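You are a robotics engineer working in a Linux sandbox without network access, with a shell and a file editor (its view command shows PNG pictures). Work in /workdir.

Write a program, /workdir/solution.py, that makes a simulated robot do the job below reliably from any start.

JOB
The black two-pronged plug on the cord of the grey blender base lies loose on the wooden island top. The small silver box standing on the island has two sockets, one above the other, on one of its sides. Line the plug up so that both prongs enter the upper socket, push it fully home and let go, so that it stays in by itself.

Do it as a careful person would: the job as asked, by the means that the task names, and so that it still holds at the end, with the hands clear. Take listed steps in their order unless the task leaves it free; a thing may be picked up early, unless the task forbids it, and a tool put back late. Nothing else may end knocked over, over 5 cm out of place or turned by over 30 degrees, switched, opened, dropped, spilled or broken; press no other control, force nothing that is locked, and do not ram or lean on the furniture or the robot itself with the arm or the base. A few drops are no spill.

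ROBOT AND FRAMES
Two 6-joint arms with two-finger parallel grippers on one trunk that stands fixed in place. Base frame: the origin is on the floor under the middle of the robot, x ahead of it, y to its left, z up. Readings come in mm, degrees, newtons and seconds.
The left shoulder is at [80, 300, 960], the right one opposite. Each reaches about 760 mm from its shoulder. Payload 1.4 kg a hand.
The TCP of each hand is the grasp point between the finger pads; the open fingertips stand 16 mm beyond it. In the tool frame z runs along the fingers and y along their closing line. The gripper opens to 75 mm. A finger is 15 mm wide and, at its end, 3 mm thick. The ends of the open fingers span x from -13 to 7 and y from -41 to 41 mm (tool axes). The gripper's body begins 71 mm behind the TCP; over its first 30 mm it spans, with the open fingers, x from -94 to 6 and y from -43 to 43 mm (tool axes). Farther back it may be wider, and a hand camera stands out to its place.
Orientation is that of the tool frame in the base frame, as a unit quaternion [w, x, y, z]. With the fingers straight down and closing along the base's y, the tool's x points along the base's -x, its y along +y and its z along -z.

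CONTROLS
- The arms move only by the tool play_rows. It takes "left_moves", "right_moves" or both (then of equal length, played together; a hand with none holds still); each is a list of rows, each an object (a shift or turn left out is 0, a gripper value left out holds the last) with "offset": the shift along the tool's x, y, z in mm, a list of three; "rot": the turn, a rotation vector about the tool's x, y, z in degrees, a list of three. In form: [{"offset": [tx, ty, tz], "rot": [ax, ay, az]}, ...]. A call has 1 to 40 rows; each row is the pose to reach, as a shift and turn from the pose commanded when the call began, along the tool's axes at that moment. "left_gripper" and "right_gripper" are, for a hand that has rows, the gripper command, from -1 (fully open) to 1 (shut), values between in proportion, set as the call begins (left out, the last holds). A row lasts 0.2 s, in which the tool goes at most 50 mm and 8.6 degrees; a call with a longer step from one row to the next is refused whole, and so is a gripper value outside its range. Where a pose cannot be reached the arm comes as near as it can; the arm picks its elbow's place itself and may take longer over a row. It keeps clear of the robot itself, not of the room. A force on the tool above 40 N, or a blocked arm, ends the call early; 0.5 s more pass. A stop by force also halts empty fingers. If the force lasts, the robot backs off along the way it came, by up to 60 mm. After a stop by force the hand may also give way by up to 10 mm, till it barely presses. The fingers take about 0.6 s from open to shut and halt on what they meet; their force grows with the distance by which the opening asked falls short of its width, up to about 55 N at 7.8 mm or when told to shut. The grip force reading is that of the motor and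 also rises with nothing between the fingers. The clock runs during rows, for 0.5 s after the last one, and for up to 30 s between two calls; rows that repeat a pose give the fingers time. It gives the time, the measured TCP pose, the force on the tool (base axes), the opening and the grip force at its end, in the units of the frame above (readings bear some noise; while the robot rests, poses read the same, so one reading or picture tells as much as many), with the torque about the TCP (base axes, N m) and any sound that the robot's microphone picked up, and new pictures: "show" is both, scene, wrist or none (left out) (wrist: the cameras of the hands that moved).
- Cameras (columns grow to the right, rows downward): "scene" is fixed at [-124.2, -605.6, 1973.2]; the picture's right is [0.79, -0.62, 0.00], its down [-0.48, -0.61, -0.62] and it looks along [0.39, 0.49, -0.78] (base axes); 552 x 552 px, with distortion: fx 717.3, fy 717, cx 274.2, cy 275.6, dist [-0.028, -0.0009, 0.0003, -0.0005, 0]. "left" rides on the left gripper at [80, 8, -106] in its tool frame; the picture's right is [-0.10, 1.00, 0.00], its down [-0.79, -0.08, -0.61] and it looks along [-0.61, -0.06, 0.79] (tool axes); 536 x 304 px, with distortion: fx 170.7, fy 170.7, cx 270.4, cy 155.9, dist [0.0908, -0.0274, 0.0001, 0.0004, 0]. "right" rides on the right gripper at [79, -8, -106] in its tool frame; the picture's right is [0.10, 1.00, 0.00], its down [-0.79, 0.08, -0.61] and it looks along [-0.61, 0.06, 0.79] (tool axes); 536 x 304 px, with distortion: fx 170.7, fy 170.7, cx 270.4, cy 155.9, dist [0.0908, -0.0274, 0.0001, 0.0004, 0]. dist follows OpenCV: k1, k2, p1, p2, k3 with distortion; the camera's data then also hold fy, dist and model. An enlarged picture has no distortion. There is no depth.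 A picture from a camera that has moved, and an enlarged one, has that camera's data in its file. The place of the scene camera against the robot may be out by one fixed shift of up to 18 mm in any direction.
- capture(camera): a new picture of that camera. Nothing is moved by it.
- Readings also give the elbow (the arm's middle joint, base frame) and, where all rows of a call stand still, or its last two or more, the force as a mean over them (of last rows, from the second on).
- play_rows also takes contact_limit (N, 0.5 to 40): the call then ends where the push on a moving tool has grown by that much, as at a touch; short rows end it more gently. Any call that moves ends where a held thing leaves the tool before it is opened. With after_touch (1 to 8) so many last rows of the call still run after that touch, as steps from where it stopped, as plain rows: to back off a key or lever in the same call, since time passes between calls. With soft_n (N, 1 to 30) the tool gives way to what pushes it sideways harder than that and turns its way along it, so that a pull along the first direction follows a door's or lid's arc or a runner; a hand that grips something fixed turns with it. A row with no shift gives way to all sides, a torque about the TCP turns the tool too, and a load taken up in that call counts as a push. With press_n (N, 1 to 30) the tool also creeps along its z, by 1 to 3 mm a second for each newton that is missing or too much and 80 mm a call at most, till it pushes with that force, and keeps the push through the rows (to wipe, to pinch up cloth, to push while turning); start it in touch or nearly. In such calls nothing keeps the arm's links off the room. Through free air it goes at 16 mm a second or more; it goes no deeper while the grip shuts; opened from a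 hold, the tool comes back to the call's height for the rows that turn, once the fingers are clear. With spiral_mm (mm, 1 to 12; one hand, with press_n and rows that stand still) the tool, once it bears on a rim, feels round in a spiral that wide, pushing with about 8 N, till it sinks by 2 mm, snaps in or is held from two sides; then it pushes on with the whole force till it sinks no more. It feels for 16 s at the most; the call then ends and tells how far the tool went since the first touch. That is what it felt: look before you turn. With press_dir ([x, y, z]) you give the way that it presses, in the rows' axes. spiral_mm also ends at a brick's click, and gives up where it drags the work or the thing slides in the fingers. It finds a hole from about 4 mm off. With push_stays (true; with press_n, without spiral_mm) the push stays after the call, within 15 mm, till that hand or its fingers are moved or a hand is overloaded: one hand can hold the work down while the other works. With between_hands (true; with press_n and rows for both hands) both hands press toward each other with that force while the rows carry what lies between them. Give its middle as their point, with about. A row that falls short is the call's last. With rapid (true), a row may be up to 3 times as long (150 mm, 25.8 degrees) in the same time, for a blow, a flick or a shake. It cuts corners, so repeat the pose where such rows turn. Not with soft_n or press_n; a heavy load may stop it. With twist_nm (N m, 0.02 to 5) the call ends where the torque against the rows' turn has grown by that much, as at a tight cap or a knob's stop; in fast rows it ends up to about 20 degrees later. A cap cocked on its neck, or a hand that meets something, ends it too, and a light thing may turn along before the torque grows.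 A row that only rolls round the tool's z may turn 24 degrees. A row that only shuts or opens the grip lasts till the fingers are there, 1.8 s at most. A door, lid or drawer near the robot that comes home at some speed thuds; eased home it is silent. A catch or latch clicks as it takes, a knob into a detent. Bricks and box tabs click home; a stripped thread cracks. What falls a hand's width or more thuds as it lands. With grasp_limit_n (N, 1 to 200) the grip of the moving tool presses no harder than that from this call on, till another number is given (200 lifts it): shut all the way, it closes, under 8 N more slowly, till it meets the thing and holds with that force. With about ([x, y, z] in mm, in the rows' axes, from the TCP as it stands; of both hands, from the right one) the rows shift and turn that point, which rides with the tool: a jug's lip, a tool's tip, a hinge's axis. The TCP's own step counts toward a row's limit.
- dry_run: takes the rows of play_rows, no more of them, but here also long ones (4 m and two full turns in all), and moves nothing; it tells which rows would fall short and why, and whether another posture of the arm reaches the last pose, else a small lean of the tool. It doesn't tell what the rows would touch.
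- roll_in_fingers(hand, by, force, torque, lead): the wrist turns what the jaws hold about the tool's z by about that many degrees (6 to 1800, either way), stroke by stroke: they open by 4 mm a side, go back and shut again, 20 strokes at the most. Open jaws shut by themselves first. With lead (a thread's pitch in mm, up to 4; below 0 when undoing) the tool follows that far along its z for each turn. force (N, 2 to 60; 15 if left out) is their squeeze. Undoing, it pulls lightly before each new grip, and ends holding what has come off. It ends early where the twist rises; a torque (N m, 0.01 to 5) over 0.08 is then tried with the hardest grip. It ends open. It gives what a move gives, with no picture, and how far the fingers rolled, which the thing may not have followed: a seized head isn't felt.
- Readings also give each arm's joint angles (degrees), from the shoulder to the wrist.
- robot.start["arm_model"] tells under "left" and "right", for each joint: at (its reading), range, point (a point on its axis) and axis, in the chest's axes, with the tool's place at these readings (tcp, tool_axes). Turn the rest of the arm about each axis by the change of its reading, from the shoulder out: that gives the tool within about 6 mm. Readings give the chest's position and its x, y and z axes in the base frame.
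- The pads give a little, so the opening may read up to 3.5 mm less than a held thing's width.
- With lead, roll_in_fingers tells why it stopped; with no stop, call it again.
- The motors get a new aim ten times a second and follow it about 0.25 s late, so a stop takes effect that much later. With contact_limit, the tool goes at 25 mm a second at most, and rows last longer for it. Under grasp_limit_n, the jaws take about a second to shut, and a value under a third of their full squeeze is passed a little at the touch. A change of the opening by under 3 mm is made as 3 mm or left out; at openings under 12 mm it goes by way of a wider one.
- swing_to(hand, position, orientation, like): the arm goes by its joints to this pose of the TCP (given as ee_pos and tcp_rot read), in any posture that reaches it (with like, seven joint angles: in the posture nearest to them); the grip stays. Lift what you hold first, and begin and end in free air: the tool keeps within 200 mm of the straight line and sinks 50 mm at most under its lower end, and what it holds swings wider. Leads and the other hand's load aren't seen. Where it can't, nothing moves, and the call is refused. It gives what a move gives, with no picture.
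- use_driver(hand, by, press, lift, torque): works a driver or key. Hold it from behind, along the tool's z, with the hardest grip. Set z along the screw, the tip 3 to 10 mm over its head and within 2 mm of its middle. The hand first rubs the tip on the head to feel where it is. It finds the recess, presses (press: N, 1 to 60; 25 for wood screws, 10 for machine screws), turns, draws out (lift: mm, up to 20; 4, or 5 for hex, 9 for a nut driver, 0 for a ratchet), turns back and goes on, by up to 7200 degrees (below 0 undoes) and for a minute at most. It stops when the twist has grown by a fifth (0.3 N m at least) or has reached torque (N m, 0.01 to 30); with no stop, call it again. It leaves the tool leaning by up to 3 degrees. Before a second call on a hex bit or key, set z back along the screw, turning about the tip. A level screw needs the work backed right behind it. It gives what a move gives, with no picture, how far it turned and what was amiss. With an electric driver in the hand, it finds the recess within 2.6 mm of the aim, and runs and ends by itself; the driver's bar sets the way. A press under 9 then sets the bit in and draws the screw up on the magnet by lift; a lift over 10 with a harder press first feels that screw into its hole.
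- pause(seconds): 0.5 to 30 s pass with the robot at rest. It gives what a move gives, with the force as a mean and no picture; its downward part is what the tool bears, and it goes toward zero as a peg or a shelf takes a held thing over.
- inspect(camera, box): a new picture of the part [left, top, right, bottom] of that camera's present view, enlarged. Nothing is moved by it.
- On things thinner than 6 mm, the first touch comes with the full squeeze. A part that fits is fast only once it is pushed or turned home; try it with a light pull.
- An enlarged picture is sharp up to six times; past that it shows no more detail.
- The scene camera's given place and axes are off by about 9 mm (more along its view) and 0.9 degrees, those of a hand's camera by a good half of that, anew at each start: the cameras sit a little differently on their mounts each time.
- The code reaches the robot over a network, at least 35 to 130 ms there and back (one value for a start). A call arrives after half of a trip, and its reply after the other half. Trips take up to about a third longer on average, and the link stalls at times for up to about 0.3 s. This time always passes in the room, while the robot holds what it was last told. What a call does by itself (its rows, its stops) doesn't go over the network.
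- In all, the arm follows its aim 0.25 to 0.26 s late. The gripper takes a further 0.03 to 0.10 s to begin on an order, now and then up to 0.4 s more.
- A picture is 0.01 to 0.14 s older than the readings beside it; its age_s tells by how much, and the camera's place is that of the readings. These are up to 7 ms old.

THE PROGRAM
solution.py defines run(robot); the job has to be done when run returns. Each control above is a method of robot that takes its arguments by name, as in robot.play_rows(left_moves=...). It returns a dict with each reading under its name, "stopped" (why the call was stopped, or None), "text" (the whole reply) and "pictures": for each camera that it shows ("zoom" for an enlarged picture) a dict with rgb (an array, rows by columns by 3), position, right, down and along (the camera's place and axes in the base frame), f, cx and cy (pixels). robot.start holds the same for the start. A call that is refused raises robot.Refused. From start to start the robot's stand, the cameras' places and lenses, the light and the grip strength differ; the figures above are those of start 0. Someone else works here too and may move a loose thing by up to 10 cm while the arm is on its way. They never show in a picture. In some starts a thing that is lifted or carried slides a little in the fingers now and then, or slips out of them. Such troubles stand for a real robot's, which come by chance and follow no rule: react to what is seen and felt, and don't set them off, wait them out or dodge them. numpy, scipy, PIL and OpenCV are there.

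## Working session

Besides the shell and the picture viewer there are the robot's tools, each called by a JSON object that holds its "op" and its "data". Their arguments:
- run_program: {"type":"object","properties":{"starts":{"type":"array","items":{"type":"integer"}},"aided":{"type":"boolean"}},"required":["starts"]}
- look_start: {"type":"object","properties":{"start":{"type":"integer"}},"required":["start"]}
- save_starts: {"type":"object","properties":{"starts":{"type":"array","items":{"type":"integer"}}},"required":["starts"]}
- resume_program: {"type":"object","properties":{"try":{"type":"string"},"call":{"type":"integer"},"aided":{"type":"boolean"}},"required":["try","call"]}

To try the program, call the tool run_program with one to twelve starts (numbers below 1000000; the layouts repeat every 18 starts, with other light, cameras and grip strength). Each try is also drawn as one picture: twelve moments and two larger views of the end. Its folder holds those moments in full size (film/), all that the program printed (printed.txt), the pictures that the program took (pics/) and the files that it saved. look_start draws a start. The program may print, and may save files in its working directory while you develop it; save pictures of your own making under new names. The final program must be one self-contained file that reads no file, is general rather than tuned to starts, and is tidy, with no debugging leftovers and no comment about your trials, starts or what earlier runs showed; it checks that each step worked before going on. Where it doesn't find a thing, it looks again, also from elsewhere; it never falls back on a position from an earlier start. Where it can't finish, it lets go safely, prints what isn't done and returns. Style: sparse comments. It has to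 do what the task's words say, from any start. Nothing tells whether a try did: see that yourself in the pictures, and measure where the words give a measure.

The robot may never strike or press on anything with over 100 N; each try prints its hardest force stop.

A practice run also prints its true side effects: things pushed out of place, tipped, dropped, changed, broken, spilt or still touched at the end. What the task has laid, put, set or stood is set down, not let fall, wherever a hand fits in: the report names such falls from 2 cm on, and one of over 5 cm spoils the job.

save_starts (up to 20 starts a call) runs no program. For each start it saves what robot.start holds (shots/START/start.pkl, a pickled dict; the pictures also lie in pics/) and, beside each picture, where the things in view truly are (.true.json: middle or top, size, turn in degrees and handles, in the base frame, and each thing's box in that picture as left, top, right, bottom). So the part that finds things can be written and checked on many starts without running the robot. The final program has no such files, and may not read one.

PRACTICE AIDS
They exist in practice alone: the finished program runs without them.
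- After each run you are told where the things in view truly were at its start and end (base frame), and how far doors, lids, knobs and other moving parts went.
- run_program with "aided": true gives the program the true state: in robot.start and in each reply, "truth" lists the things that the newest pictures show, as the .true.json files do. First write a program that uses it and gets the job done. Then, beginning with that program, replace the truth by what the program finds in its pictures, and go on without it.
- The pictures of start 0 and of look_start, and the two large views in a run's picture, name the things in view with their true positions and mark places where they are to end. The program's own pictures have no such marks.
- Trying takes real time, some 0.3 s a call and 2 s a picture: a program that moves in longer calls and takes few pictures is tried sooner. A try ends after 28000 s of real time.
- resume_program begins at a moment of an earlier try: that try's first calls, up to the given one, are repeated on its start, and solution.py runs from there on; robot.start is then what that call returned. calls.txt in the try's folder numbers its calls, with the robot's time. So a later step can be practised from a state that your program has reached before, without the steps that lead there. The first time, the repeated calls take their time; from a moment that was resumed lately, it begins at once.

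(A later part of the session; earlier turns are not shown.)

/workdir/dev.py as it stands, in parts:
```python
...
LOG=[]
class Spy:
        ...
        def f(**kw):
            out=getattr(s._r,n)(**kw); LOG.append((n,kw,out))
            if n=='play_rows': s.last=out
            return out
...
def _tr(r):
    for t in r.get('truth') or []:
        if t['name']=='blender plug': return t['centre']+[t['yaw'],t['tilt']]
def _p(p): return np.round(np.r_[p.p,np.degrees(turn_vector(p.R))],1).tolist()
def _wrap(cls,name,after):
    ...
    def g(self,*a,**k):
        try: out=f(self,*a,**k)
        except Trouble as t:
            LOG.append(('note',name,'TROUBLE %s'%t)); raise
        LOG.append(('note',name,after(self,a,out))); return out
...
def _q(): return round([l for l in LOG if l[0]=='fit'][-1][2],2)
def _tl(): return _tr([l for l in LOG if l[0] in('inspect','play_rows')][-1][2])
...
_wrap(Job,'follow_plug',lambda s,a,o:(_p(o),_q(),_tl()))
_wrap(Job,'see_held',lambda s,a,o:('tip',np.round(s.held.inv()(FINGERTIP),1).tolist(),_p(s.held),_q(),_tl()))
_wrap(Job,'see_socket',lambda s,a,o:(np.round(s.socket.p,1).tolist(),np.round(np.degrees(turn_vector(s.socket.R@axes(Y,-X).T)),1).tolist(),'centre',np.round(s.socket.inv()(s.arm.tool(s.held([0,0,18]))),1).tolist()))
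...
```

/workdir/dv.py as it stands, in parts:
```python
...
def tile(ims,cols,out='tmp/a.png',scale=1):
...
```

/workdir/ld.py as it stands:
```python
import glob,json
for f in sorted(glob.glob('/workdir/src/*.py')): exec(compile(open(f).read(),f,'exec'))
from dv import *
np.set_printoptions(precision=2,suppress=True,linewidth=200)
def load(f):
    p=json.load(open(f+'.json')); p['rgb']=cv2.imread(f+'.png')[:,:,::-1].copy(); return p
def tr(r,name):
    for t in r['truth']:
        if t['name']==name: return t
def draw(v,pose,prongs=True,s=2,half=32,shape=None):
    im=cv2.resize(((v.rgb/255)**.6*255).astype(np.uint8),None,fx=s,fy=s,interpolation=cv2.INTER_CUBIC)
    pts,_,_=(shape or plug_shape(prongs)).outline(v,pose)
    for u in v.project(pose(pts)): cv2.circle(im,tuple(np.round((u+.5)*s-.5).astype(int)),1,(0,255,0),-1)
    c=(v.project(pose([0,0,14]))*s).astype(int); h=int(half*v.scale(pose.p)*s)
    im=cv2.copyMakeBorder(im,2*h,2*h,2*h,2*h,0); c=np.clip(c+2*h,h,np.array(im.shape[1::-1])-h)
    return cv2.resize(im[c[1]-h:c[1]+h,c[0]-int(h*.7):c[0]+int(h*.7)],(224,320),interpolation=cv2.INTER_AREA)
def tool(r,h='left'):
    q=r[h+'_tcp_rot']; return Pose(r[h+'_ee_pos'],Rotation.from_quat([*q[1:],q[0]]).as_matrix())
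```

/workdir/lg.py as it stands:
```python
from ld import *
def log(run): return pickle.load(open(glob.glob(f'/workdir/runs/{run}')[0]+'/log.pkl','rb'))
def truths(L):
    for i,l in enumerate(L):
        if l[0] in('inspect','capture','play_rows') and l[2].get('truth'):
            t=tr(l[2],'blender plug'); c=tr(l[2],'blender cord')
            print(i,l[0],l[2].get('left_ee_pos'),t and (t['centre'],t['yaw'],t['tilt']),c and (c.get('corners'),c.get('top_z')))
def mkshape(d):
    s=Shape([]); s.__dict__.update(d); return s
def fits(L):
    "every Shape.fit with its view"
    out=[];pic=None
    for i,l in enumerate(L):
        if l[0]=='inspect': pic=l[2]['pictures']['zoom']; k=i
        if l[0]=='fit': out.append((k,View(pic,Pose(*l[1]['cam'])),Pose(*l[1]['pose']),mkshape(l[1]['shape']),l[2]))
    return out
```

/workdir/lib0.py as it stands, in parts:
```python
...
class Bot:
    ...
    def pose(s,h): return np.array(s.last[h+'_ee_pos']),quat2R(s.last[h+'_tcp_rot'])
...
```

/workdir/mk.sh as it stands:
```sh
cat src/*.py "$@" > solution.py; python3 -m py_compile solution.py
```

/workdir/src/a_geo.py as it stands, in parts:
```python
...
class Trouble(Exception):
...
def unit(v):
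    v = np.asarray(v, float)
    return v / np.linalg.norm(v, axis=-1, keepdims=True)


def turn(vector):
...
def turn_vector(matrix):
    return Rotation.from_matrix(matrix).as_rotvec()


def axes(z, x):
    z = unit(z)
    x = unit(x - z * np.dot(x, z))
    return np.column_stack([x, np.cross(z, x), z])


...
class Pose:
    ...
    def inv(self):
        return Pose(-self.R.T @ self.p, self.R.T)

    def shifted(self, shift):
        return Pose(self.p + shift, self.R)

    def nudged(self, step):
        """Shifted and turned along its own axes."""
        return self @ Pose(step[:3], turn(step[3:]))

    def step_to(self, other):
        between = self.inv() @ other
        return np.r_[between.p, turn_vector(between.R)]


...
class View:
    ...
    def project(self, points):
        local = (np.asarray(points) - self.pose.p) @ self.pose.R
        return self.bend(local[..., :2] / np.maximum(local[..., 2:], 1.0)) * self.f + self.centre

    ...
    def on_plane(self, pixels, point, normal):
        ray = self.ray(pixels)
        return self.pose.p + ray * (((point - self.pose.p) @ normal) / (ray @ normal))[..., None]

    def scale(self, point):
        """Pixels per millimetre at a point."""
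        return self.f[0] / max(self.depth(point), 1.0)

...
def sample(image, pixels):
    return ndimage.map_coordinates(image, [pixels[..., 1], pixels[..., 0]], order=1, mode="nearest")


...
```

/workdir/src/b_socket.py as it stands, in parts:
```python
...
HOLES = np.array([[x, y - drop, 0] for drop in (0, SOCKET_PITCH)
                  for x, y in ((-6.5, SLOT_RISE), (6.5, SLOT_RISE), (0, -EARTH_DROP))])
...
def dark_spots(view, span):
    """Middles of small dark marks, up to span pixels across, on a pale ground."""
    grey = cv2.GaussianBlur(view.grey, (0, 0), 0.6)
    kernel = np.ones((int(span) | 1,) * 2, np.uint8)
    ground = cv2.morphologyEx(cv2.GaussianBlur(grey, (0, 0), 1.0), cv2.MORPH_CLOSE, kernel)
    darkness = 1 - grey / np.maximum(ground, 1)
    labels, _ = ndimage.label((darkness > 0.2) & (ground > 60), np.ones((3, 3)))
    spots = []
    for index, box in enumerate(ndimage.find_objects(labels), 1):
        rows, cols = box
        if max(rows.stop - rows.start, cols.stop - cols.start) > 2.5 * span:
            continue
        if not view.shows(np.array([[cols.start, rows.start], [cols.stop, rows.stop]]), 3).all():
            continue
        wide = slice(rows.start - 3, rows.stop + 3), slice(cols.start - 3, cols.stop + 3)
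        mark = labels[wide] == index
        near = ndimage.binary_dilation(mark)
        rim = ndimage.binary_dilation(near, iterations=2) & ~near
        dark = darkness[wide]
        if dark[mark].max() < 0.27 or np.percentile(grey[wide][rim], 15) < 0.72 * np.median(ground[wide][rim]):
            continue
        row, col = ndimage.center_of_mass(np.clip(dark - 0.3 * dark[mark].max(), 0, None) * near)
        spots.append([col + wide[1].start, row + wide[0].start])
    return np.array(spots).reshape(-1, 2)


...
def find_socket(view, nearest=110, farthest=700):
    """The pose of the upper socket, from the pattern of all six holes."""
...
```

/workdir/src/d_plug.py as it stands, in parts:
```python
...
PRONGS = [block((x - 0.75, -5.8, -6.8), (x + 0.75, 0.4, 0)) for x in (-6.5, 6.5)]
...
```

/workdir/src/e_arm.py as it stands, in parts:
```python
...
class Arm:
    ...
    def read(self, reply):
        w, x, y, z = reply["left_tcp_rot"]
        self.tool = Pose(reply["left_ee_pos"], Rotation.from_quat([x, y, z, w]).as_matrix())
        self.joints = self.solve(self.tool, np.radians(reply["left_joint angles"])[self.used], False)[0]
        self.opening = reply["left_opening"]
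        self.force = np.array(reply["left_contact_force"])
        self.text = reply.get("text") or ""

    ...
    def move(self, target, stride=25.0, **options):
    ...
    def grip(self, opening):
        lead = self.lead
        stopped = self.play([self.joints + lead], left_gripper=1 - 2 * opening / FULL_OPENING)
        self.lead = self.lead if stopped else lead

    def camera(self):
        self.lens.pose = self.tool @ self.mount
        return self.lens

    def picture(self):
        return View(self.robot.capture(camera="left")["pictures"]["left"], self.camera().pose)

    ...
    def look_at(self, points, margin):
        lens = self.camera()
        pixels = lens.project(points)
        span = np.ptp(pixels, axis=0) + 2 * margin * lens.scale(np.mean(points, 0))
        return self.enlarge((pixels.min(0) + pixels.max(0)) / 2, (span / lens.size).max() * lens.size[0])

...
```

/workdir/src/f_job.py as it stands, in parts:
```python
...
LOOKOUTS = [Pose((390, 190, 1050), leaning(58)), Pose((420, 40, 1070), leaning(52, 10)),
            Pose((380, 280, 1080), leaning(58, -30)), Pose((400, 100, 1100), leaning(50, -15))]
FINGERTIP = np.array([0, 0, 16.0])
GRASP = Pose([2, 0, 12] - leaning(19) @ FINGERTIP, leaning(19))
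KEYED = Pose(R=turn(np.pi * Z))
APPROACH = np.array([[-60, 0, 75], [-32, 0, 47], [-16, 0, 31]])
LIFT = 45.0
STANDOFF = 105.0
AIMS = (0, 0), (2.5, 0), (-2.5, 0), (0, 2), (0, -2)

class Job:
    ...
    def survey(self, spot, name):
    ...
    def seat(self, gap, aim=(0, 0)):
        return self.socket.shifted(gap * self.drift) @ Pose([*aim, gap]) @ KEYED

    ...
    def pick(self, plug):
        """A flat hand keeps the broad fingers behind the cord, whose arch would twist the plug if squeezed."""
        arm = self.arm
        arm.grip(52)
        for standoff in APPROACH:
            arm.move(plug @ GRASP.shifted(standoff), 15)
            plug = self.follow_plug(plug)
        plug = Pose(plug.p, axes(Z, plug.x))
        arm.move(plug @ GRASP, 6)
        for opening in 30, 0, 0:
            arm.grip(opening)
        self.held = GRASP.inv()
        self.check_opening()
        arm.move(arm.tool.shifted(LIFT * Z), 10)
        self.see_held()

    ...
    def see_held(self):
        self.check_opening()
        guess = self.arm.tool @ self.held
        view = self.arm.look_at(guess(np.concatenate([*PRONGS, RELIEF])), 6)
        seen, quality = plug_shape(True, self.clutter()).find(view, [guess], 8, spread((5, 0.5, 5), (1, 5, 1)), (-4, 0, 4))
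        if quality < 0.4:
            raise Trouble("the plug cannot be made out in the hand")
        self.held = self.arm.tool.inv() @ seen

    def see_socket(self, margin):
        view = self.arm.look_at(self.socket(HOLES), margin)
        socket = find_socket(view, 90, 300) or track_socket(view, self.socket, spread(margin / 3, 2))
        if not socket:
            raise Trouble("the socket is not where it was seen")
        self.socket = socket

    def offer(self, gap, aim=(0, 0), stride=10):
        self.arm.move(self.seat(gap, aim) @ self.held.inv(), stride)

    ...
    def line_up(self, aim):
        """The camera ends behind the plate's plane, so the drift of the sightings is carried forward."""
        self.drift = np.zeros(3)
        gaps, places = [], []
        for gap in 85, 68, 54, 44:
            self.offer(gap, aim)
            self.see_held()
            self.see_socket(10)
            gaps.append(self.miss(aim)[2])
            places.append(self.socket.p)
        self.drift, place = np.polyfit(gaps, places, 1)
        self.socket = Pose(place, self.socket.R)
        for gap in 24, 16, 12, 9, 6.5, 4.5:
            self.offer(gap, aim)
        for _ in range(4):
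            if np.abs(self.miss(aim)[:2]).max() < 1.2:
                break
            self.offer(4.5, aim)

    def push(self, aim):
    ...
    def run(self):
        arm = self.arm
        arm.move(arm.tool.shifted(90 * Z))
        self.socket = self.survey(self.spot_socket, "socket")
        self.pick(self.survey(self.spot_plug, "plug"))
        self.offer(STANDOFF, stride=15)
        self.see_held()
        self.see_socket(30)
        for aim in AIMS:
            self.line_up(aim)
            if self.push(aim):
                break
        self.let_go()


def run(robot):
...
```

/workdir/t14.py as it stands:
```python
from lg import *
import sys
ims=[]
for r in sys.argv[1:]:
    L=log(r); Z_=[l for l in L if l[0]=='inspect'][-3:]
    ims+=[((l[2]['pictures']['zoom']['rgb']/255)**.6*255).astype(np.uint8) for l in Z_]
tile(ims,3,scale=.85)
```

View /workdir/tmp/a.png

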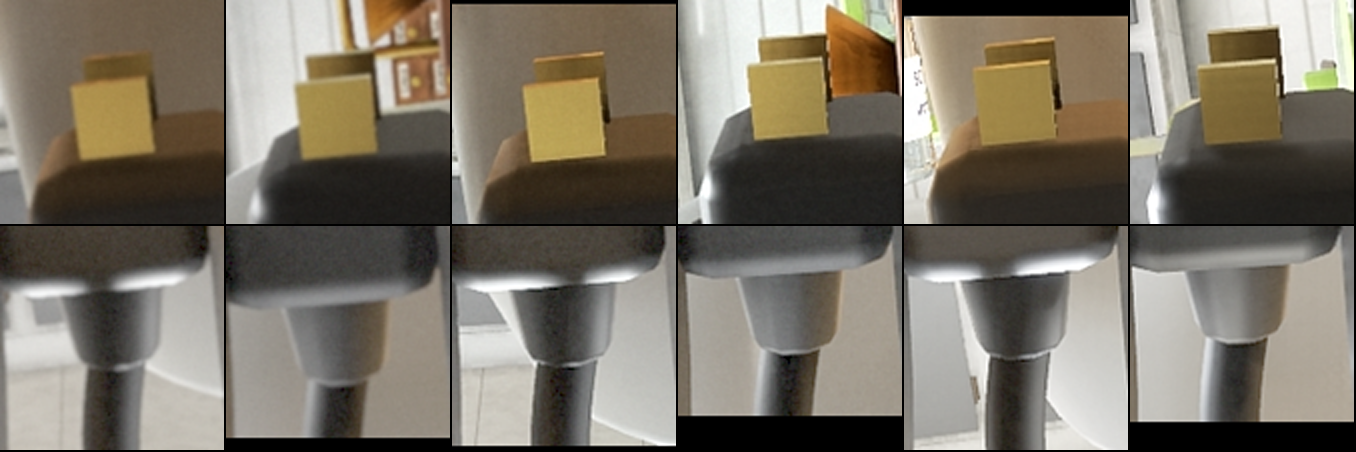

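```bash
cd /workdir && cat > src/d_prongs.py <<'EOF'
# The held plug is measured by lines that stay crisp, as its glossy sides mirror the room:
# the near prong's four edges, the far prong's tip, the back of the body and the end of the relief.
NEAR_PRONG = np.array([-7.25, -2.85, -3.35])
LINES_HELD = np.linspace(*np.array([
    [(-7.25, -6.1, -0.7), (-7.25, -6.1, -6.0)], [(-7.25, 0.4, -0.7), (-7.25, 0.4, -6.0)],
    [(-7.25, -5.4, 0.0), (-7.25, -0.3, 0.0)], [(-6.5, -5.4, -6.7), (-6.5, -0.3, -6.7)],
    [(6.5, -5.4, -6.7), (6.5, -0.3, -6.7)],
    [(-9.7, -4.0, 25.9), (-9.7, 4.0, 25.9)], [(-3.8, -1.6, 36.0), (-3.8, 1.6, 36.0)]]).swapaxes(0, 1), 9, axis=1)


def find_prong(view, guess, radius):
    """The pixel near a guess where a small square of brass stands out best."""
    red, green, blue = np.moveaxis(view.rgb, 2, 0)
    brass = green - blue - np.maximum(red - 1.35 * green, 0)
    inner, outer = (cv2.blur(brass, (int(mm * view.scale(guess)) | 1,) * 2) for mm in (6, 11))
    pixels = np.moveaxis(np.indices(view.size).T, 0, 0)
    near = np.linalg.norm((pixels - view.project(guess)) / radius, axis=2) < view.scale(guess)
    row, col = np.unravel_index(np.where(near, inner - outer, -99).argmax(), near.shape)
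    return np.array([col, row], float), (inner - outer)[row, col]


def measure_held(view, guess):
    """The pose of the plug between flat fingers, and the contrast of each of its lines."""
    pixel, brass = find_prong(view, guess(NEAR_PRONG), (4, 10))
    if brass < 10:
        return guess, np.zeros(len(LINES_HELD))
    ray = view.ray(pixel)
    anchor = view.pose.p + ray * np.linalg.norm(guess(NEAR_PRONG) - view.pose.p)
    ways = axes(ray, guess.y).T
    level = np.log(cv2.GaussianBlur(view.rgb, (0, 0), 0.7) + 30)

    def place(step):
        R = turn(np.radians(step[3]) * guess.y) @ guess.R
        return Pose(anchor + step[:3] @ ways - R @ NEAR_PRONG, R)

    def contrasts(steps):
        pixels = view.project([place(step)(LINES_HELD) for step in steps])
        normals = unit(pixels[:, :, -1:] - pixels[:, :, :1])[..., ::-1] * [1, -1]
        rise = np.stack([(sample(c, pixels + normals) - sample(c, pixels - normals)).mean(2) for c in level.T.swapaxes(1, 2)], -1)
        away = np.sign((normals[:, 5:, 0] * (pixels[:, 5:, 0] - pixels[:, 2:3, 0])).sum(2))
        return np.column_stack([np.linalg.norm(rise[:, :5], axis=2), np.maximum(-away * rise[:, 5:].sum(2), 0) / 1.7])

    best = np.zeros(4)
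    for pair, spans, lines in (((0, 1), (1.5, 2.0), 4), ((2, 3), (12, 12), 7), ((0, 1), (0.4, 0.4), 7), ((2, 3), (1.5, 2), 7)):
        steps = np.tile(best, (31 * 31, 1))
        steps[:, pair] += (np.indices((31, 31)).reshape(2, -1).T / 15 - 1) * spans
        found = contrasts(steps)
        index = (np.sqrt(found[:, :lines]).sum(1) - 0.002 * (steps[:, 2:] ** 2).sum(1) * (spans[0] > 5)).argmax()
        best = steps[index]
    return place(best), found[index]


EOF
cat > t16.py <<'EOF'
from lg import *
import sys,time
ims=[]
def drawl(v,p):
    s=2; im=cv2.resize(((v.rgb/255)**.6*255).astype(np.uint8),None,fx=s,fy=s,interpolation=cv2.INTER_CUBIC)
    for u in v.project(p(LINES_HELD[:,::2].reshape(-1,3))): cv2.circle(im,tuple(np.round((u+.5)*s-.5).astype(int)),1,(255,0,255),-1)
    c=(v.project(p([0,0,14]))*s).astype(int); h=300; im=cv2.copyMakeBorder(im,h,h,h,h,0); c+=h
    return im[c[1]-h:c[1]+h,c[0]-120:c[0]+100]
if __name__=='__main__':
  for r in sys.argv[1:]:
    L=log(r); mount=fits(L)[0][2].inv()@fits(L)[0][1].pose
    for k,v,p,sh,q in fits(log(r))[-2:]:
        T=v.pose@mount.inv(); t=time.time()
        p,c=measure_held(v,T@GRASP.inv()); h=T.inv()@p
        print(r,'tip',h.inv()(FINGERTIP),'pitch',np.degrees(turn_vector(h.R))[1]+109,c,round(time.time()-t,2)); ims.append(drawl(v,p))
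  tile(ims,6)
EOF
python3 t16.py 016_start0 016_start1 016_start2
```

```text
016_start0 tip [-1.25 -0.3  12.91] pitch 0.5333333333333599 [0.35 0.71 0.74 0.26 0.27 0.97 0.52] 0.14
016_start0 tip [-1.22 -0.84 12.95] pitch 0.26666666666670835 [0.22 0.61 0.67 0.47 0.75 0.58 0.54] 0.13
016_start1 tip [-0.08 -0.31 13.82] pitch 0.5333333333333456 [0.48 0.9  0.73 0.37 0.45 1.39 0.66] 0.13
016_start1 tip [ 0.11 -0.48 13.92] pitch 0.13333333333329733 [0.24 0.8  0.84 0.27 0.99 0.74 1.07] 0.13
016_start2 tip [ 0.96 -0.48 16.19] pitch 0.2666666666666515 [0.11 0.74 0.46 0.5  0.69 1.49 0.74] 0.13
016_start2 tip [ 0.72 -1.35 16.76] pitch 4.2666666666666515 [0.17 0.75 0.44 0.67 1.13 0.51 0.81] 0.14
```

View /workdir/tmp/a.png

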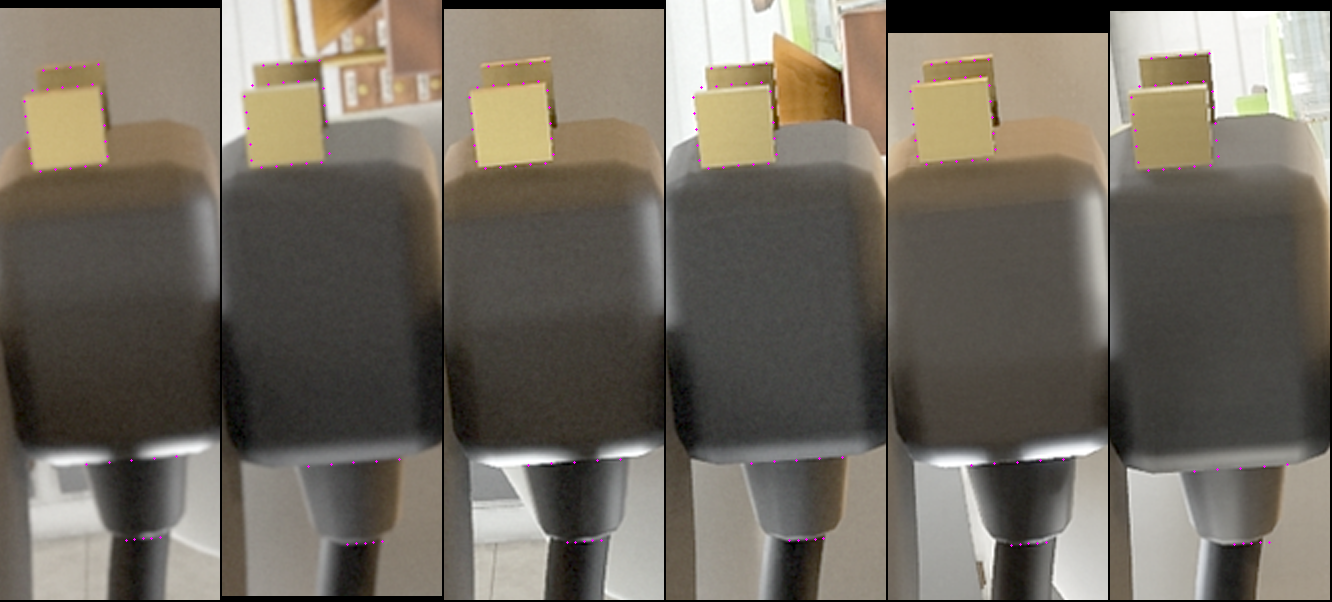

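```bash
cd /workdir && python3 - <<'EOF'
p='src/d_prongs.py'; s=open(p).read()
s=s.replace("-2.85","-2.5").replace("-6.1,","-5.65,").replace(" 0.4, -"," 0.65, -").replace("-5.4,","-5.0,").replace("-0.3,","0.0,")
s=s.replace("np.moveaxis(np.indices(view.size).T, 0, 0)","np.indices(view.size).T")
open(p,'w').write(s)
p='src/f_job.py'; s=open(p).read()
a=s.index("        view = self.arm.look_at(guess(np.concatenate([*PRONGS"); b=s.index("    def see_socket(")
s=s[:a]+'''        seen, contrasts = measure_held(self.arm.look_at(guess(LINES_HELD.reshape(-1, 3)), 7), guess)
        if np.sort(contrasts)[1] < 0.12:
            raise Trouble("the plug cannot be made out in the hand")
        self.held = self.arm.tool.inv() @ seen

'''+s[b:]
s=s.replace("STANDOFF = 105.0","STANDOFF = 70.0").replace("for gap in 85, 68, 54, 44:","for gap in 76, 66, 57, 49, 42:")
s=s.replace("""        self.offer(STANDOFF, stride=15)
        self.see_held()
        self.see_socket(30)
""","""        self.offer(STANDOFF + 30, stride=15)
        self.see_held()
        self.offer(STANDOFF)
        self.see_socket(30)
        self.offer(STANDOFF + 20)
""")
s=s.replace("AIMS = (0, 0), (2.5, 0), (-2.5, 0), (0, 2), (0, -2)","AIMS = (0, 0), (3.5, 0), (-3.5, 0)")
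s=s.replace("""        for aim in AIMS:
            self.line_up(aim)
            if self.push(aim):
                break
""","""        for aim in AIMS:
            self.line_up(aim)
            if self.push(aim):
                break
            self.offer(20, aim)
            self.offer(STANDOFF + 20, aim)
""")
open(p,'w').write(s)
p='dev.py'; s=open(p).read()
s=s.replace("""_wrap(Job,'see_held',lambda s,a,o:('tip',np.round(s.held.inv()(FINGERTIP),1).tolist(),_p(s.held),_q(),_tl()))""","""_mh=measure_held
def measure_held(view,guess):
    out=_mh(view,guess); LOG.append(('held',dict(pose=(out[0].p,out[0].R),guess=(guess.p,guess.R),cam=(view.pose.p,view.pose.R)),out[1])); return out
_wrap(Job,'see_held',lambda s,a,o:('tip',np.round(s.held.inv()(FINGERTIP),1).tolist(),'pitch',round(_p(s.held)[4]+109,1),np.round([l for l in LOG if l[0]=='held'][-1][2],2).tolist(),_tl()))""")
open(p,'w').write(s)
EOF
grep -n "LINES_HELD =" -A5 src/d_prongs.py; sh mk.sh dev.py
```

```text
4:LINES_HELD = np.linspace(*np.array([
5-    [(-7.25, -5.65, -0.7), (-7.25, -5.65, -6.0)], [(-7.25, 0.65, -0.7), (-7.25, 0.65, -6.0)],
6-    [(-7.25, -5.0, 0.0), (-7.25, 0.0, 0.0)], [(-6.5, -5.0, -6.7), (-6.5, 0.0, -6.7)],
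7-    [(6.5, -5.0, -6.7), (6.5, 0.0, -6.7)],
8-    [(-9.7, -4.0, 25.9), (-9.7, 4.0, 25.9)], [(-3.8, -1.6, 36.0), (-3.8, 1.6, 36.0)]]).swapaxes(0, 1), 9, axis=1)
9-
```

{"op": "run_program", "data": {"starts": [0,1,2], "aided": true}}

```text
start 0: the program ran to its end; ended at 25 s after 23 calls; force stops 0; side effects: blender plug is still touched; picture: runs/017_start0/film.png
truly, at the start (base frame, mm): blender plug middle [500.0, 100.0, 918.0], turned -179.0 degrees; island outlet upper socket middle [490.0, -76.0, 998.0], turned -180.0 degrees; wind-up timer middle [529.0, 372.0, 942.0], turned 20.0 degrees; timer dial middle [539.0, 345.0, 944.0], turned to 0.0 degrees (shut 0.0, open 300.0); thing middle [490.0, -130.0, 965.0], turned -180.0 degrees; blender cord middle [557.0, 57.0, 949.0]; blender speed dial middle [680.0, 243.0, 985.0], turned to 0.0 degrees (shut 0.0, open 120.0); blender middle [680.0, 150.0, 975.0], turned -180.0 degrees; blender drive middle [680.0, 150.0, 1046.0], turned to -0.0 degrees (shut 0.0, open 180.0); boiled potato middle [748.0, 334.0, 926.0]; mashing bowl middle [750.0, 330.0, 936.0], turned 180.0 degrees
truly, at the end (base frame, mm): blender plug middle [482.0, 44.0, 987.0], turned 145.0 degrees; island outlet upper socket middle [490.0, -76.0, 998.0], turned -180.0 degrees; blender cord middle [570.0, 61.0, 974.0]; thing middle [490.0, -130.0, 965.0], turned -180.0 degrees; blender middle [680.0, 150.0, 975.0], turned -180.0 degrees; blender drive middle [680.0, 150.0, 1046.0], turned to -0.0 degrees (shut 0.0, open 180.0); kitchen scale middle [720.0, -50.0, 909.0], turned 0.0 degrees; blender speed dial middle [680.0, 243.0, 985.0], turned to 0.0 degrees (shut 0.0, open 120.0); timer dial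 middle [539.0, 345.0, 944.0], turned to 0.0 degrees (shut 0.0, open 300.0); wind-up timer middle [529.0, 372.0, 942.0], turned 20.0 degrees; kitchen scale tare button middle [775.0, -136.0, 919.0], slid to -0.0 (shut 0.0, open 2.0); mashing bowl middle [750.0, 330.0, 936.0], turned 180.0 degrees; boiled potato middle [748.0, 334.0, 926.0]
truly, parts that move: timer dial turns from 0 (shut) to 300 (open) degrees: 0 at the start, 0 to 0 on the way, 0 at the end; blender speed dial turns from 0 (shut) to 120 (open) degrees: 0 at the start, 0 to 0 on the way, 0 at the end; blender drive turns from 0 (shut) to 180 (open) degrees: -0 at the start, -0 to -0 on the way, -0 at the end; kitchen scale tare button slides from 0 (shut) to 2 (open) mm: -0 at the start, -0 to -0 on the way, -0 at the end
Not done: the plug cannot be made out in the hand

start 1: the program ran to its end; ended at 29 s after 32 calls; force stops 0; side effects: blender plug is still touched; picture: runs/017_start1/film.png
truly, at the start (base frame, mm): blender plug middle [600.0, 100.0, 918.0], turned -179.0 degrees; island outlet upper socket middle [590.0, -76.0, 998.0], turned -180.0 degrees; wind-up timer middle [629.0, 372.0, 942.0], turned 20.0 degrees; timer dial middle [639.0, 345.0, 944.0], turned to 0.0 degrees (shut 0.0, open 300.0); thing middle [590.0, -130.0, 965.0], turned -180.0 degrees; blender cord middle [657.0, 57.0, 949.0]; blender middle [780.0, 150.0, 975.0], turned -180.0 degrees; blender drive middle [780.0, 150.0, 1046.0], turned to -0.0 degrees (shut 0.0, open 180.0)
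truly, at the end (base frame, mm): blender plug middle [585.0, 19.0, 990.0], turned 177.0 degrees; island outlet upper socket middle [590.0, -76.0, 998.0], turned -180.0 degrees; blender cord middle [662.0, 51.0, 974.0]; thing middle [590.0, -130.0, 965.0], turned -180.0 degrees; blender middle [780.0, 150.0, 975.0], turned 180.0 degrees; blender drive middle [780.0, 150.0, 1046.0], turned to 0.0 degrees (shut 0.0, open 180.0); kitchen scale middle [820.0, -50.0, 909.0], turned 0.0 degrees; blender speed dial middle [780.0, 243.0, 985.0], turned to 0.0 degrees (shut 0.0, open 120.0); timer dial middle [639.0, 345.0, 944.0], turned to 0.0 degrees (shut 0.0, open 300.0); kitchen scale tare button middle [875.0, -136.0, 919.0], slid to -0.0 (shut 0.0, open 2.0); wind-up timer middle [629.0, 372.0, 942.0], turned 20.0 degrees; mashing bowl middle [850.0, 330.0, 936.0], turned 180.0 degrees; steel mixing bowl middle [1000.0, -100.0, 938.0], turned 180.0 degrees
truly, parts that move: timer dial turns from 0 (shut) to 300 (open) degrees: 0 at the start, 0 to 0 on the way, 0 at the end; blender drive turns from 0 (shut) to 180 (open) degrees: -0 at the start, -0 to -0 on the way, 0 at the end; blender speed dial turns from 0 (shut) to 120 (open) degrees: 0 at the start, 0 to 0 on the way, 0 at the end; kitchen scale tare button slides from 0 (shut) to 2 (open) mm: -0 at the start, -0 to -0 on the way, -0 at the end
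Not done: the socket is not where it was seen

start 2: the program ran to its end; ended at 27 s after 28 calls; force stops 0; side effects: blender plug is still touched; picture: runs/017_start2/film.png
truly, at the start (base frame, mm): blender plug middle [550.0, 100.0, 918.0], turned -179.0 degrees; island outlet upper socket middle [540.0, -76.0, 998.0], turned -180.0 degrees; wind-up timer middle [579.0, 372.0, 942.0], turned 20.0 degrees; timer dial middle [589.0, 345.0, 944.0], turned to 0.0 degrees (shut 0.0, open 300.0); thing middle [540.0, -130.0, 965.0], turned -180.0 degrees; blender cord middle [607.0, 57.0, 949.0]; blender speed dial middle [730.0, 243.0, 985.0], turned to 0.0 degrees (shut 0.0, open 120.0); blender middle [730.0, 150.0, 975.0], turned -180.0 degrees; blender drive middle [730.0, 150.0, 1046.0], turned to -0.0 degrees (shut 0.0, open 180.0); boiled potato middle [798.0, 334.0, 926.0]; mashing bowl middle [800.0, 330.0, 936.0], turned 180.0 degrees
truly, at the end (base frame, mm): blender plug middle [550.0, 19.0, 988.0], turned 178.0 degrees; island outlet upper socket middle [540.0, -76.0, 998.0], turned -180.0 degrees; blender cord middle [617.0, 50.0, 976.0]; thing middle [540.0, -130.0, 965.0], turned -180.0 degrees; blender middle [730.0, 150.0, 975.0], turned -180.0 degrees; blender drive middle [730.0, 150.0, 1046.0], turned to -0.0 degrees (shut 0.0, open 180.0); kitchen scale middle [770.0, -50.0, 909.0], turned 0.0 degrees; blender speed dial middle [730.0, 243.0, 985.0], turned to 0.0 degrees (shut 0.0, open 120.0); timer dial middle [589.0, 345.0, 944.0], turned to 0.0 degrees (shut 0.0, open 300.0); kitchen scale tare button middle [825.0, -136.0, 919.0], slid to -0.0 (shut 0.0, open 2.0); wind-up timer middle [579.0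, 372.0, 942.0], turned 20.0 degrees; mashing bowl middle [800.0, 330.0, 936.0], turned 180.0 degrees; boiled potato middle [798.0, 334.0, 926.0]; steel mixing bowl middle [950.0, -100.0, 938.0], turned 180.0 degrees
truly, parts that move: timer dial turns from 0 (shut) to 300 (open) degrees: 0 at the start, 0 to 0 on the way, 0 at the end; blender speed dial turns from 0 (shut) to 120 (open) degrees: 0 at the start, 0 to 0 on the way, 0 at the end; blender drive turns from 0 (shut) to 180 (open) degrees: -0 at the start, -0 to -0 on the way, -0 at the end; kitchen scale tare button slides from 0 (shut) to 2 (open) mm: -0 at the start, -0 to -0 on the way, -0 at the end
Not done: the socket is not where it was seen
```

```bash
cd /workdir && for s in 0 1 2; do echo == $s; tail -n 14 runs/017_start$s/notes.txt | grep -v '^move' | cut -c1-170; done; python3 t14.py 017_start0 017_start1 017_start2
```

```text
== 0
follow_plug [505.5, 95.3, 886.5, -2.4, 1.2, 0.8] 0.77 [500.0, 100.0, 918.0, -179.0, 0]
follow_plug [510.9, 98.8, 887.9, -2.7, 0.3, 0.2] 0.84 [500.0, 100.0, 918.0, -179.0, 0]
follow_plug [517.1, 100.0, 892.4, -2.6, 0.0, 4.1] 0.67 [500.0, 100.0, 918.0, -179.0, 0]
grip 30 29.9 None [504.0, 98.0, 920.0, -178.0, 7]
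grip 0 19.0 None [505.0, 94.0, 919.0, -175.0, 2]
grip 0 19.0 None [505.0, 94.0, 919.0, -175.0, 2]
see_held tip [3.2, -0.4, 16.8] pitch 2.8 [0.41, 0.67, 0.7, 0.2, 0.2, 1.31, 0.33] [502.0, 96.0, 955.0, -175.0, 4]
offer 100.0 [-0.8, -5.2, 100.5] None
see_held TROUBLE the plug cannot be made out in the hand
== 1
see_held tip [0.7, -0.0, 14.5] pitch 0.9 [0.54, 1.01, 0.88, 0.28, 0.48, 1.49, 0.74] [599.0, 101.0, 951.0, -179.0, 2]
offer 100.0 [-1.3, -2.8, 100.0] None
see_held tip [0.5, -0.2, 14.4] pitch 0.8 [0.44, 0.95, 0.84, 0.55, 0.91, 0.84, 1.1] [575.0, 53.0, 979.0, 177.0, 89]
offer 70.0 [-0.0, 1.8, 70.9] None
see_socket [600.0, -75.7, 979.6] [0.2, 0.4, -0.3] centre [13.0, -6.1, 97.3]
offer 90.0 [-0.3, 0.7, 90.8] None
offer 76 [1.2, 1.2, 74.4] None
see_held tip [0.6, -0.3, 14.5] pitch 0.9 [0.29, 0.89, 0.75, 0.55, 1.13, 0.79, 1.0] [585.0, 19.0, 990.0, 177.0, 91]
see_socket TROUBLE the socket is not where it was seen
line_up TROUBLE the socket is not where it was seen
== 2
follow_plug [551.3, 96.7, 906.4, -3.4, -0.5, 2.7] 0.9 [550.0, 100.0, 918.0, -179.0, 0]
grip 30 29.9 None [553.0, 99.0, 919.0, 180.0, 6]
grip 0 19.2 None [554.0, 95.0, 919.0, 179.0, 4]
grip 0 19.2 None [554.0, 95.0, 919.0, 179.0, 4]
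see_held tip [0.6, -0.9, 16.0] pitch 0.0 [0.11, 0.31, 0.36, 0.63, 0.69, 1.51, 0.61] [551.0, 98.0, 952.0, 179.0, 5]
offer 100.0 [-1.6, -3.5, 100.5] None
see_held tip [0.5, -1.0, 16.1] pitch -0.5 [0.48, 0.27, 0.42, 0.82, 1.07, 1.17, 0.98] [551.0, 50.0, 985.0, 179.0, 85]
offer 70.0 [0.3, -0.7, 69.2] None
see_socket TROUBLE the socket is not where it was seen
```

View /workdir/tmp/a.png

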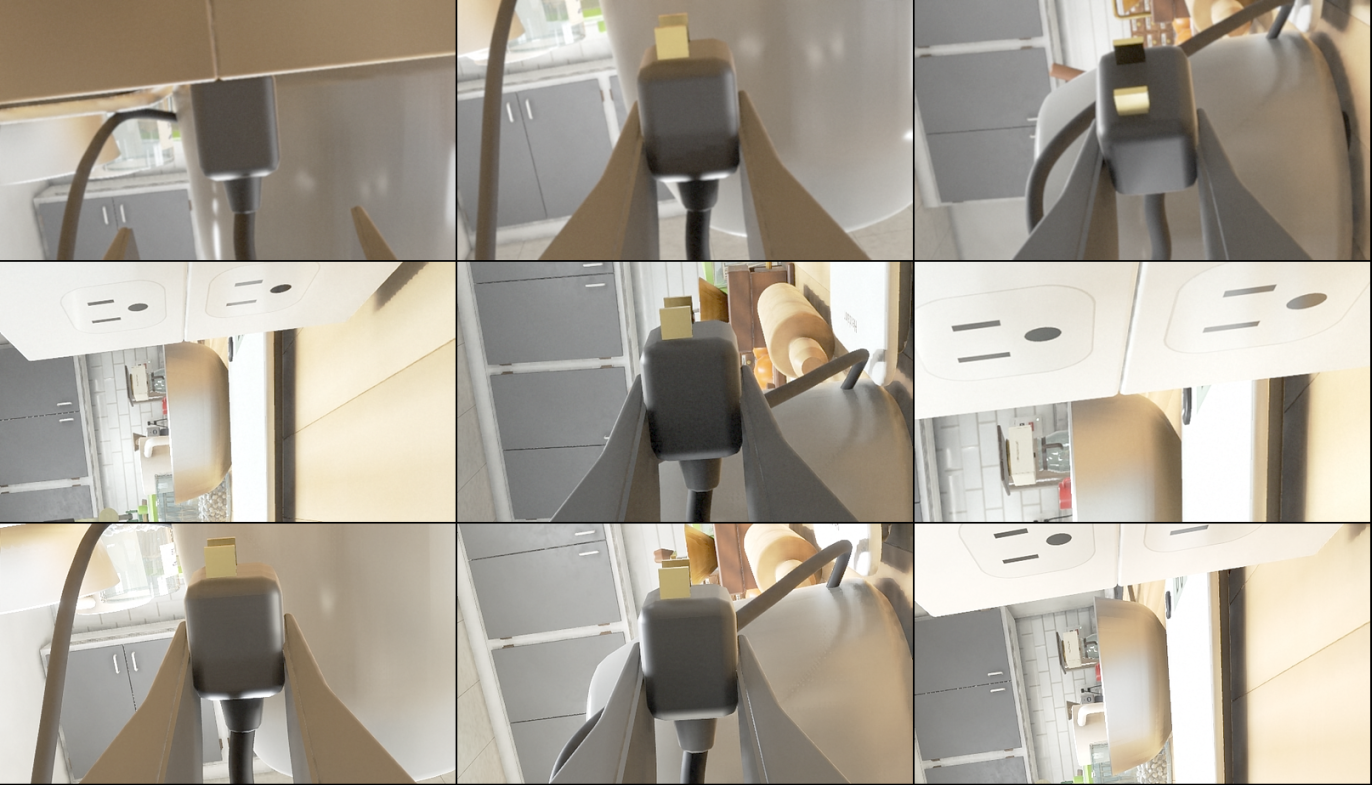

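```bash
cd /workdir && cat > t17.py <<'EOF'
from lg import *
for r in ('016_start0','017_start0','016_start1','017_start1','016_start2','017_start2'):
    L=log(r); print(r,[ (l[2]['t'],l[2]['left_opening'],l[2]['left_grip_force'],l[2]['left_moment']) for l in L if l[0]=='play_rows' and l[2]['left_opening']<25][1:4])
EOF
python3 t17.py; ls runs/017_start0/film; grep '^move' runs/017_start0/notes.txt | tail -3 | cut -c1-200
```

```text
016_start0 [(18.2, 19.2, 54.8, [0.0, -0.01, 0.01]), (19.9, 19.2, 54.6, [-0.03, -0.01, 0.08]), (24.7, 19.0, 55.0, [0.05, 0.13, -0.09])]
017_start0 [(18.1, 19.0, 54.7, [-0.01, -0.08, 0.01]), (19.9, 19.0, 55.5, [-0.05, -0.05, 0.05]), (24.7, 19.2, 55.2, [0.08, 0.14, -0.01])]
016_start1 [(18.8, 19.2, 54.9, [0.06, 0.07, -0.01]), (20.5, 19.2, 55.0, [-0.03, -0.02, -0.03]), (25.2, 19.2, 54.9, [0.04, 0.08, -0.03])]
017_start1 [(18.6, 19.2, 54.9, [0.02, 0.0, -0.01]), (20.4, 19.2, 55.0, [-0.03, -0.06, 0.06]), (25.0, 19.2, 55.1, [0.07, 0.14, -0.05])]
016_start2 [(19.0, 19.2, 53.5, [0.01, -0.04, -0.04]), (20.8, 19.2, 54.6, [-0.06, -0.02, 0.02]), (25.6, 19.0, 53.9, [0.06, 0.06, 0.01])]
017_start2 [(18.9, 19.2, 54.3, [-0.04, -0.03, 0.01]), (20.7, 19.2, 53.8, [-0.08, -0.05, -0.04]), (25.5, 19.2, 53.9, [0.1, 0.11, -0.02])]
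00_0s.png
01_0s.png
02_5s.png
03_5s.png
04_11s.png
05_11s.png
06_17s.png
07_17s.png
08_25s.png
09_25s.png
10_25s.png
11_25s.png
move [504.6, 95.6, 912.0] err [0.6, -3.4, 2.4] F [-4.0, 2.1, 2.2]
move [503.9, 97.7, 950.3] err [-2.1, 2.3, -7.9] F [1.9, -0.4, -3.1]
move [479.4, 50.0, 981.0] err [0.6, 0.2, -4.8] F [0.9, 0.0, 2.4]
```

View /workdir/runs/017_start0/film.png

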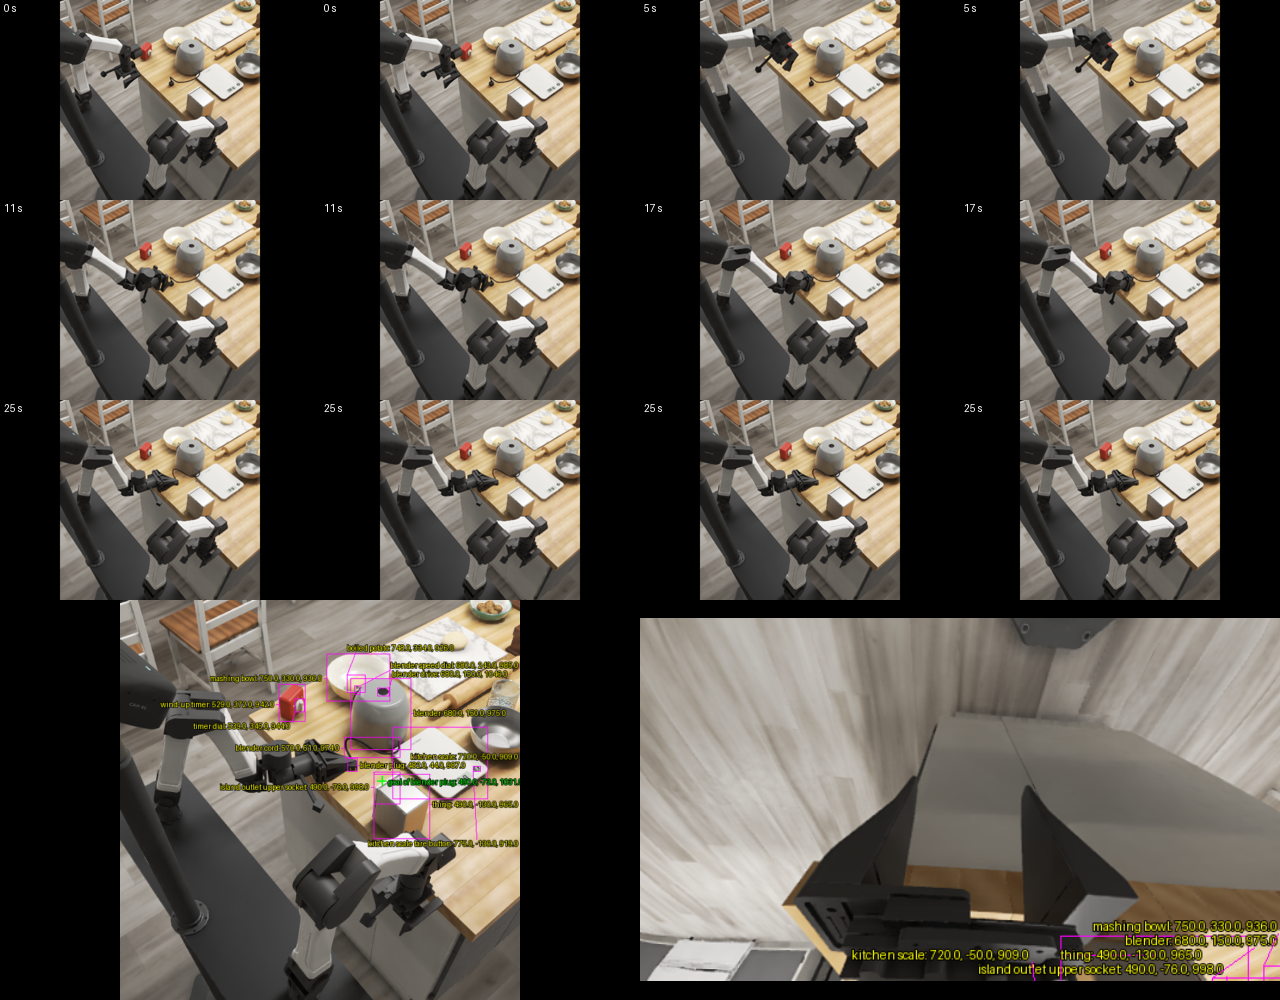

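```bash
cd /workdir && cat > t9.py <<'EOF'
from lg import *
L=log('017_start1'); Z_=[l for l in L if l[0]=='inspect']
ims=[]
for l in Z_[-3],Z_[-1]:
    v=View(l[2]['pictures']['zoom']); sp=dark_spots(v,7*v.f[0]/90); print(v.f,sp.round(1).tolist())
    im=v.rgb.astype(np.uint8).copy()
    for u in sp: cv2.circle(im,tuple(u.round().astype(int)),2,(0,255,0),-1)
    ims.append(im[:170])
    so=find_socket(v,90,300)
    if so:
        print(so.p,so.inv()(v.pose.p)); g=np.stack(np.meshgrid(np.arange(-55,15,.1),np.arange(-15,15,.1)),-1)
        P=np.stack([g[...,1],g[...,0],0*g[...,0]],-1); r=sample(v.grey,v.project(so(P))); ims.append(np.dstack([r]*3).astype(np.uint8))
tile(ims,2)
EOF
python3 t9.py
```

```text
[525.5 525.5] [[292.4, 24.6], [330.0, 31.2], [118.3, 47.5], [282.4, 48.1], [162.0, 53.1], [124.9, 68.3], [280.5, 88.4], [271.3, 101.4], [207.4, 104.2], [187.2, 111.9], [82.9, 173.6], [60.3, 179.0], [48.4, 180.5], [41.6, 181.3], [21.1, 183.5], [34.6, 182.1], [6.5, 185.3], [160.8, 209.9], [183.4, 223.0], [87.7, 254.6]]
[605.74 -73.4  975.37] [158.81 -10.04  56.14]
[877.6 877.6] [[398.1, 33.2], [462.0, 45.7], [71.7, 74.9], [377.5, 75.3], [150.8, 84.9], [81.8, 111.9], [337.9, 147.1], [320.9, 167.5], [117.4, 188.6], [126.0, 190.7], [120.2, 213.1], [121.0, 230.6], [52.0, 294.3]]
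```

View /workdir/tmp/a.png

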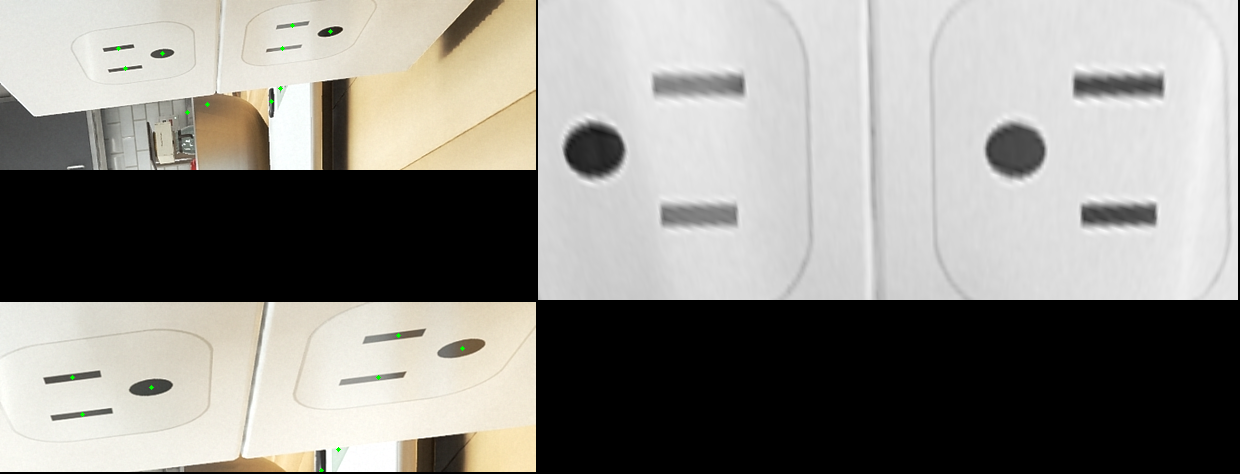

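```bash
cd /workdir && python3 - <<'EOF'
p='src/b_socket.py'; s=open(p).read()
s=s.replace("""        row, col = ndimage.center_of_mass(np.clip(dark - 0.3 * dark[mark].max(), 0, None) * near)
""","""        share = dark / np.maximum(ndimage.maximum_filter(dark * near, 7), 0.2)
        row, col = ndimage.center_of_mass(np.clip(share - 0.3, 0, 0.5) * near)
""")
s=s.replace("(darkness > 0.2) & (ground > 60)","(darkness > 0.17) & (ground > 60)")
open(p,'w').write(s)
p='src/f_job.py'; s=open(p).read()
s=s.replace("APPROACH = np.array([[-60, 0, 75], [-32, 0, 47], [-16, 0, 31]])","APPROACH = np.array([[-60, 0, 80], [-36, 0, 58], [-22, 0, 46]])")
s=s.replace("GRASP = Pose([2, 0, 12]","GRASP = Pose([1.5, 0, 11.5]")
s=s.replace("""        arm.move(plug @ GRASP, 6)
""","""        arm.move(plug @ GRASP.shifted([-6, 0, 6]), 10)
        arm.move(plug @ GRASP, 3)
""")
open(p,'w').write(s)
EOF
cat > t9.py <<'EOF'
from lg import *
L=log('017_start1'); Z_=[l for l in L if l[0]=='inspect']
for v in View(Z_[-3][2]['pictures']['zoom']),View(Z_[-1][2]['pictures']['zoom']),View(load(f'runs/005_start0/pics/025_zoom')):
    so=find_socket(v,90,300); sp=dark_spots(v,7*v.f[0]/90)
    if so:
        u=v.project(so(HOLES)); print(so.p,np.linalg.norm(u[:,None]-sp[None],axis=2).min(1))
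        m=sp[np.linalg.norm(u[:,None]-sp[None],axis=2).argmin(1)]; print(so.inv()(v.on_plane(m,so.p,so.z)).T[:2])
    else: print(None)
EOF
python3 t9.py
cat > x3.py <<'EOF'

def _run(robot):
    j=Job(robot); arm=j.arm
    N=lambda *a: LOG.append(('note','##',a))
    def tryy(f,*a):
        try: f(*a); return True
        except Trouble: return False
    arm.move(arm.tool.shifted(90 * Z))
    j.socket = j.survey(j.spot_socket, "socket")
    j.pick(j.survey(j.spot_plug, "plug"))
    start=arm.tool; step=start.step_to(j.seat(100)@j.held.inv())
    for f in .25,.5,.75,1:
        arm.move(start.nudged(step*f),15); tryy(j.see_held)
    cz=lambda: (j.held.inv()@arm.mount).p[2]
    j.offer(32-cz())
    if not tryy(j.see_socket,30):
        j.offer(22-cz()); j.see_socket(30)
    j.offer(52-cz())
    for h in 42,34,27,21,16,12,8:
        j.offer(h-cz()); tryy(j.see_held); tryy(j.see_socket,10); N('h',j.socket.inv()(arm.camera().pose.p).round(1))
    for gap in 20,12,8,5:
        j.offer(gap)
    arm.picture()
    j.offer(100)
    arm.grip(40); arm.grip(75); robot.pause(seconds=1); N('dropped',_tr(robot.capture(camera='scene')))
    arm.move(arm.tool.shifted([-80,0,40])); N('dropped',_tr(robot.capture(camera='scene')))
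    arm.move(LOOKOUTS[0]); arm.picture()
EOF
sh mk.sh dev.py x3.py
```

```text
[605.86 -73.44 975.42] [0.02 0.19 0.23 0.06 0.07 0.1 ]
[[ -6.5    6.48   0.05  -6.54   6.5    0.02]
 [  3.     2.96  -7.35 -39.01 -38.98 -49.42]]
[605.62 -73.45 975.8 ] [0.06 0.2  0.39 0.25 0.07 0.38]
[[ -6.49   6.48   0.04  -6.55   6.49   0.03]
 [  2.99   2.98  -7.35 -38.99 -38.99 -49.44]]
[498.29 -68.23 984.75] [0.03 0.11 0.18 0.06 0.01 0.04]
[[ -6.49   6.47   0.03  -6.54   6.51   0.02]
 [  2.99   2.97  -7.35 -39.01 -39.   -49.4 ]]
```

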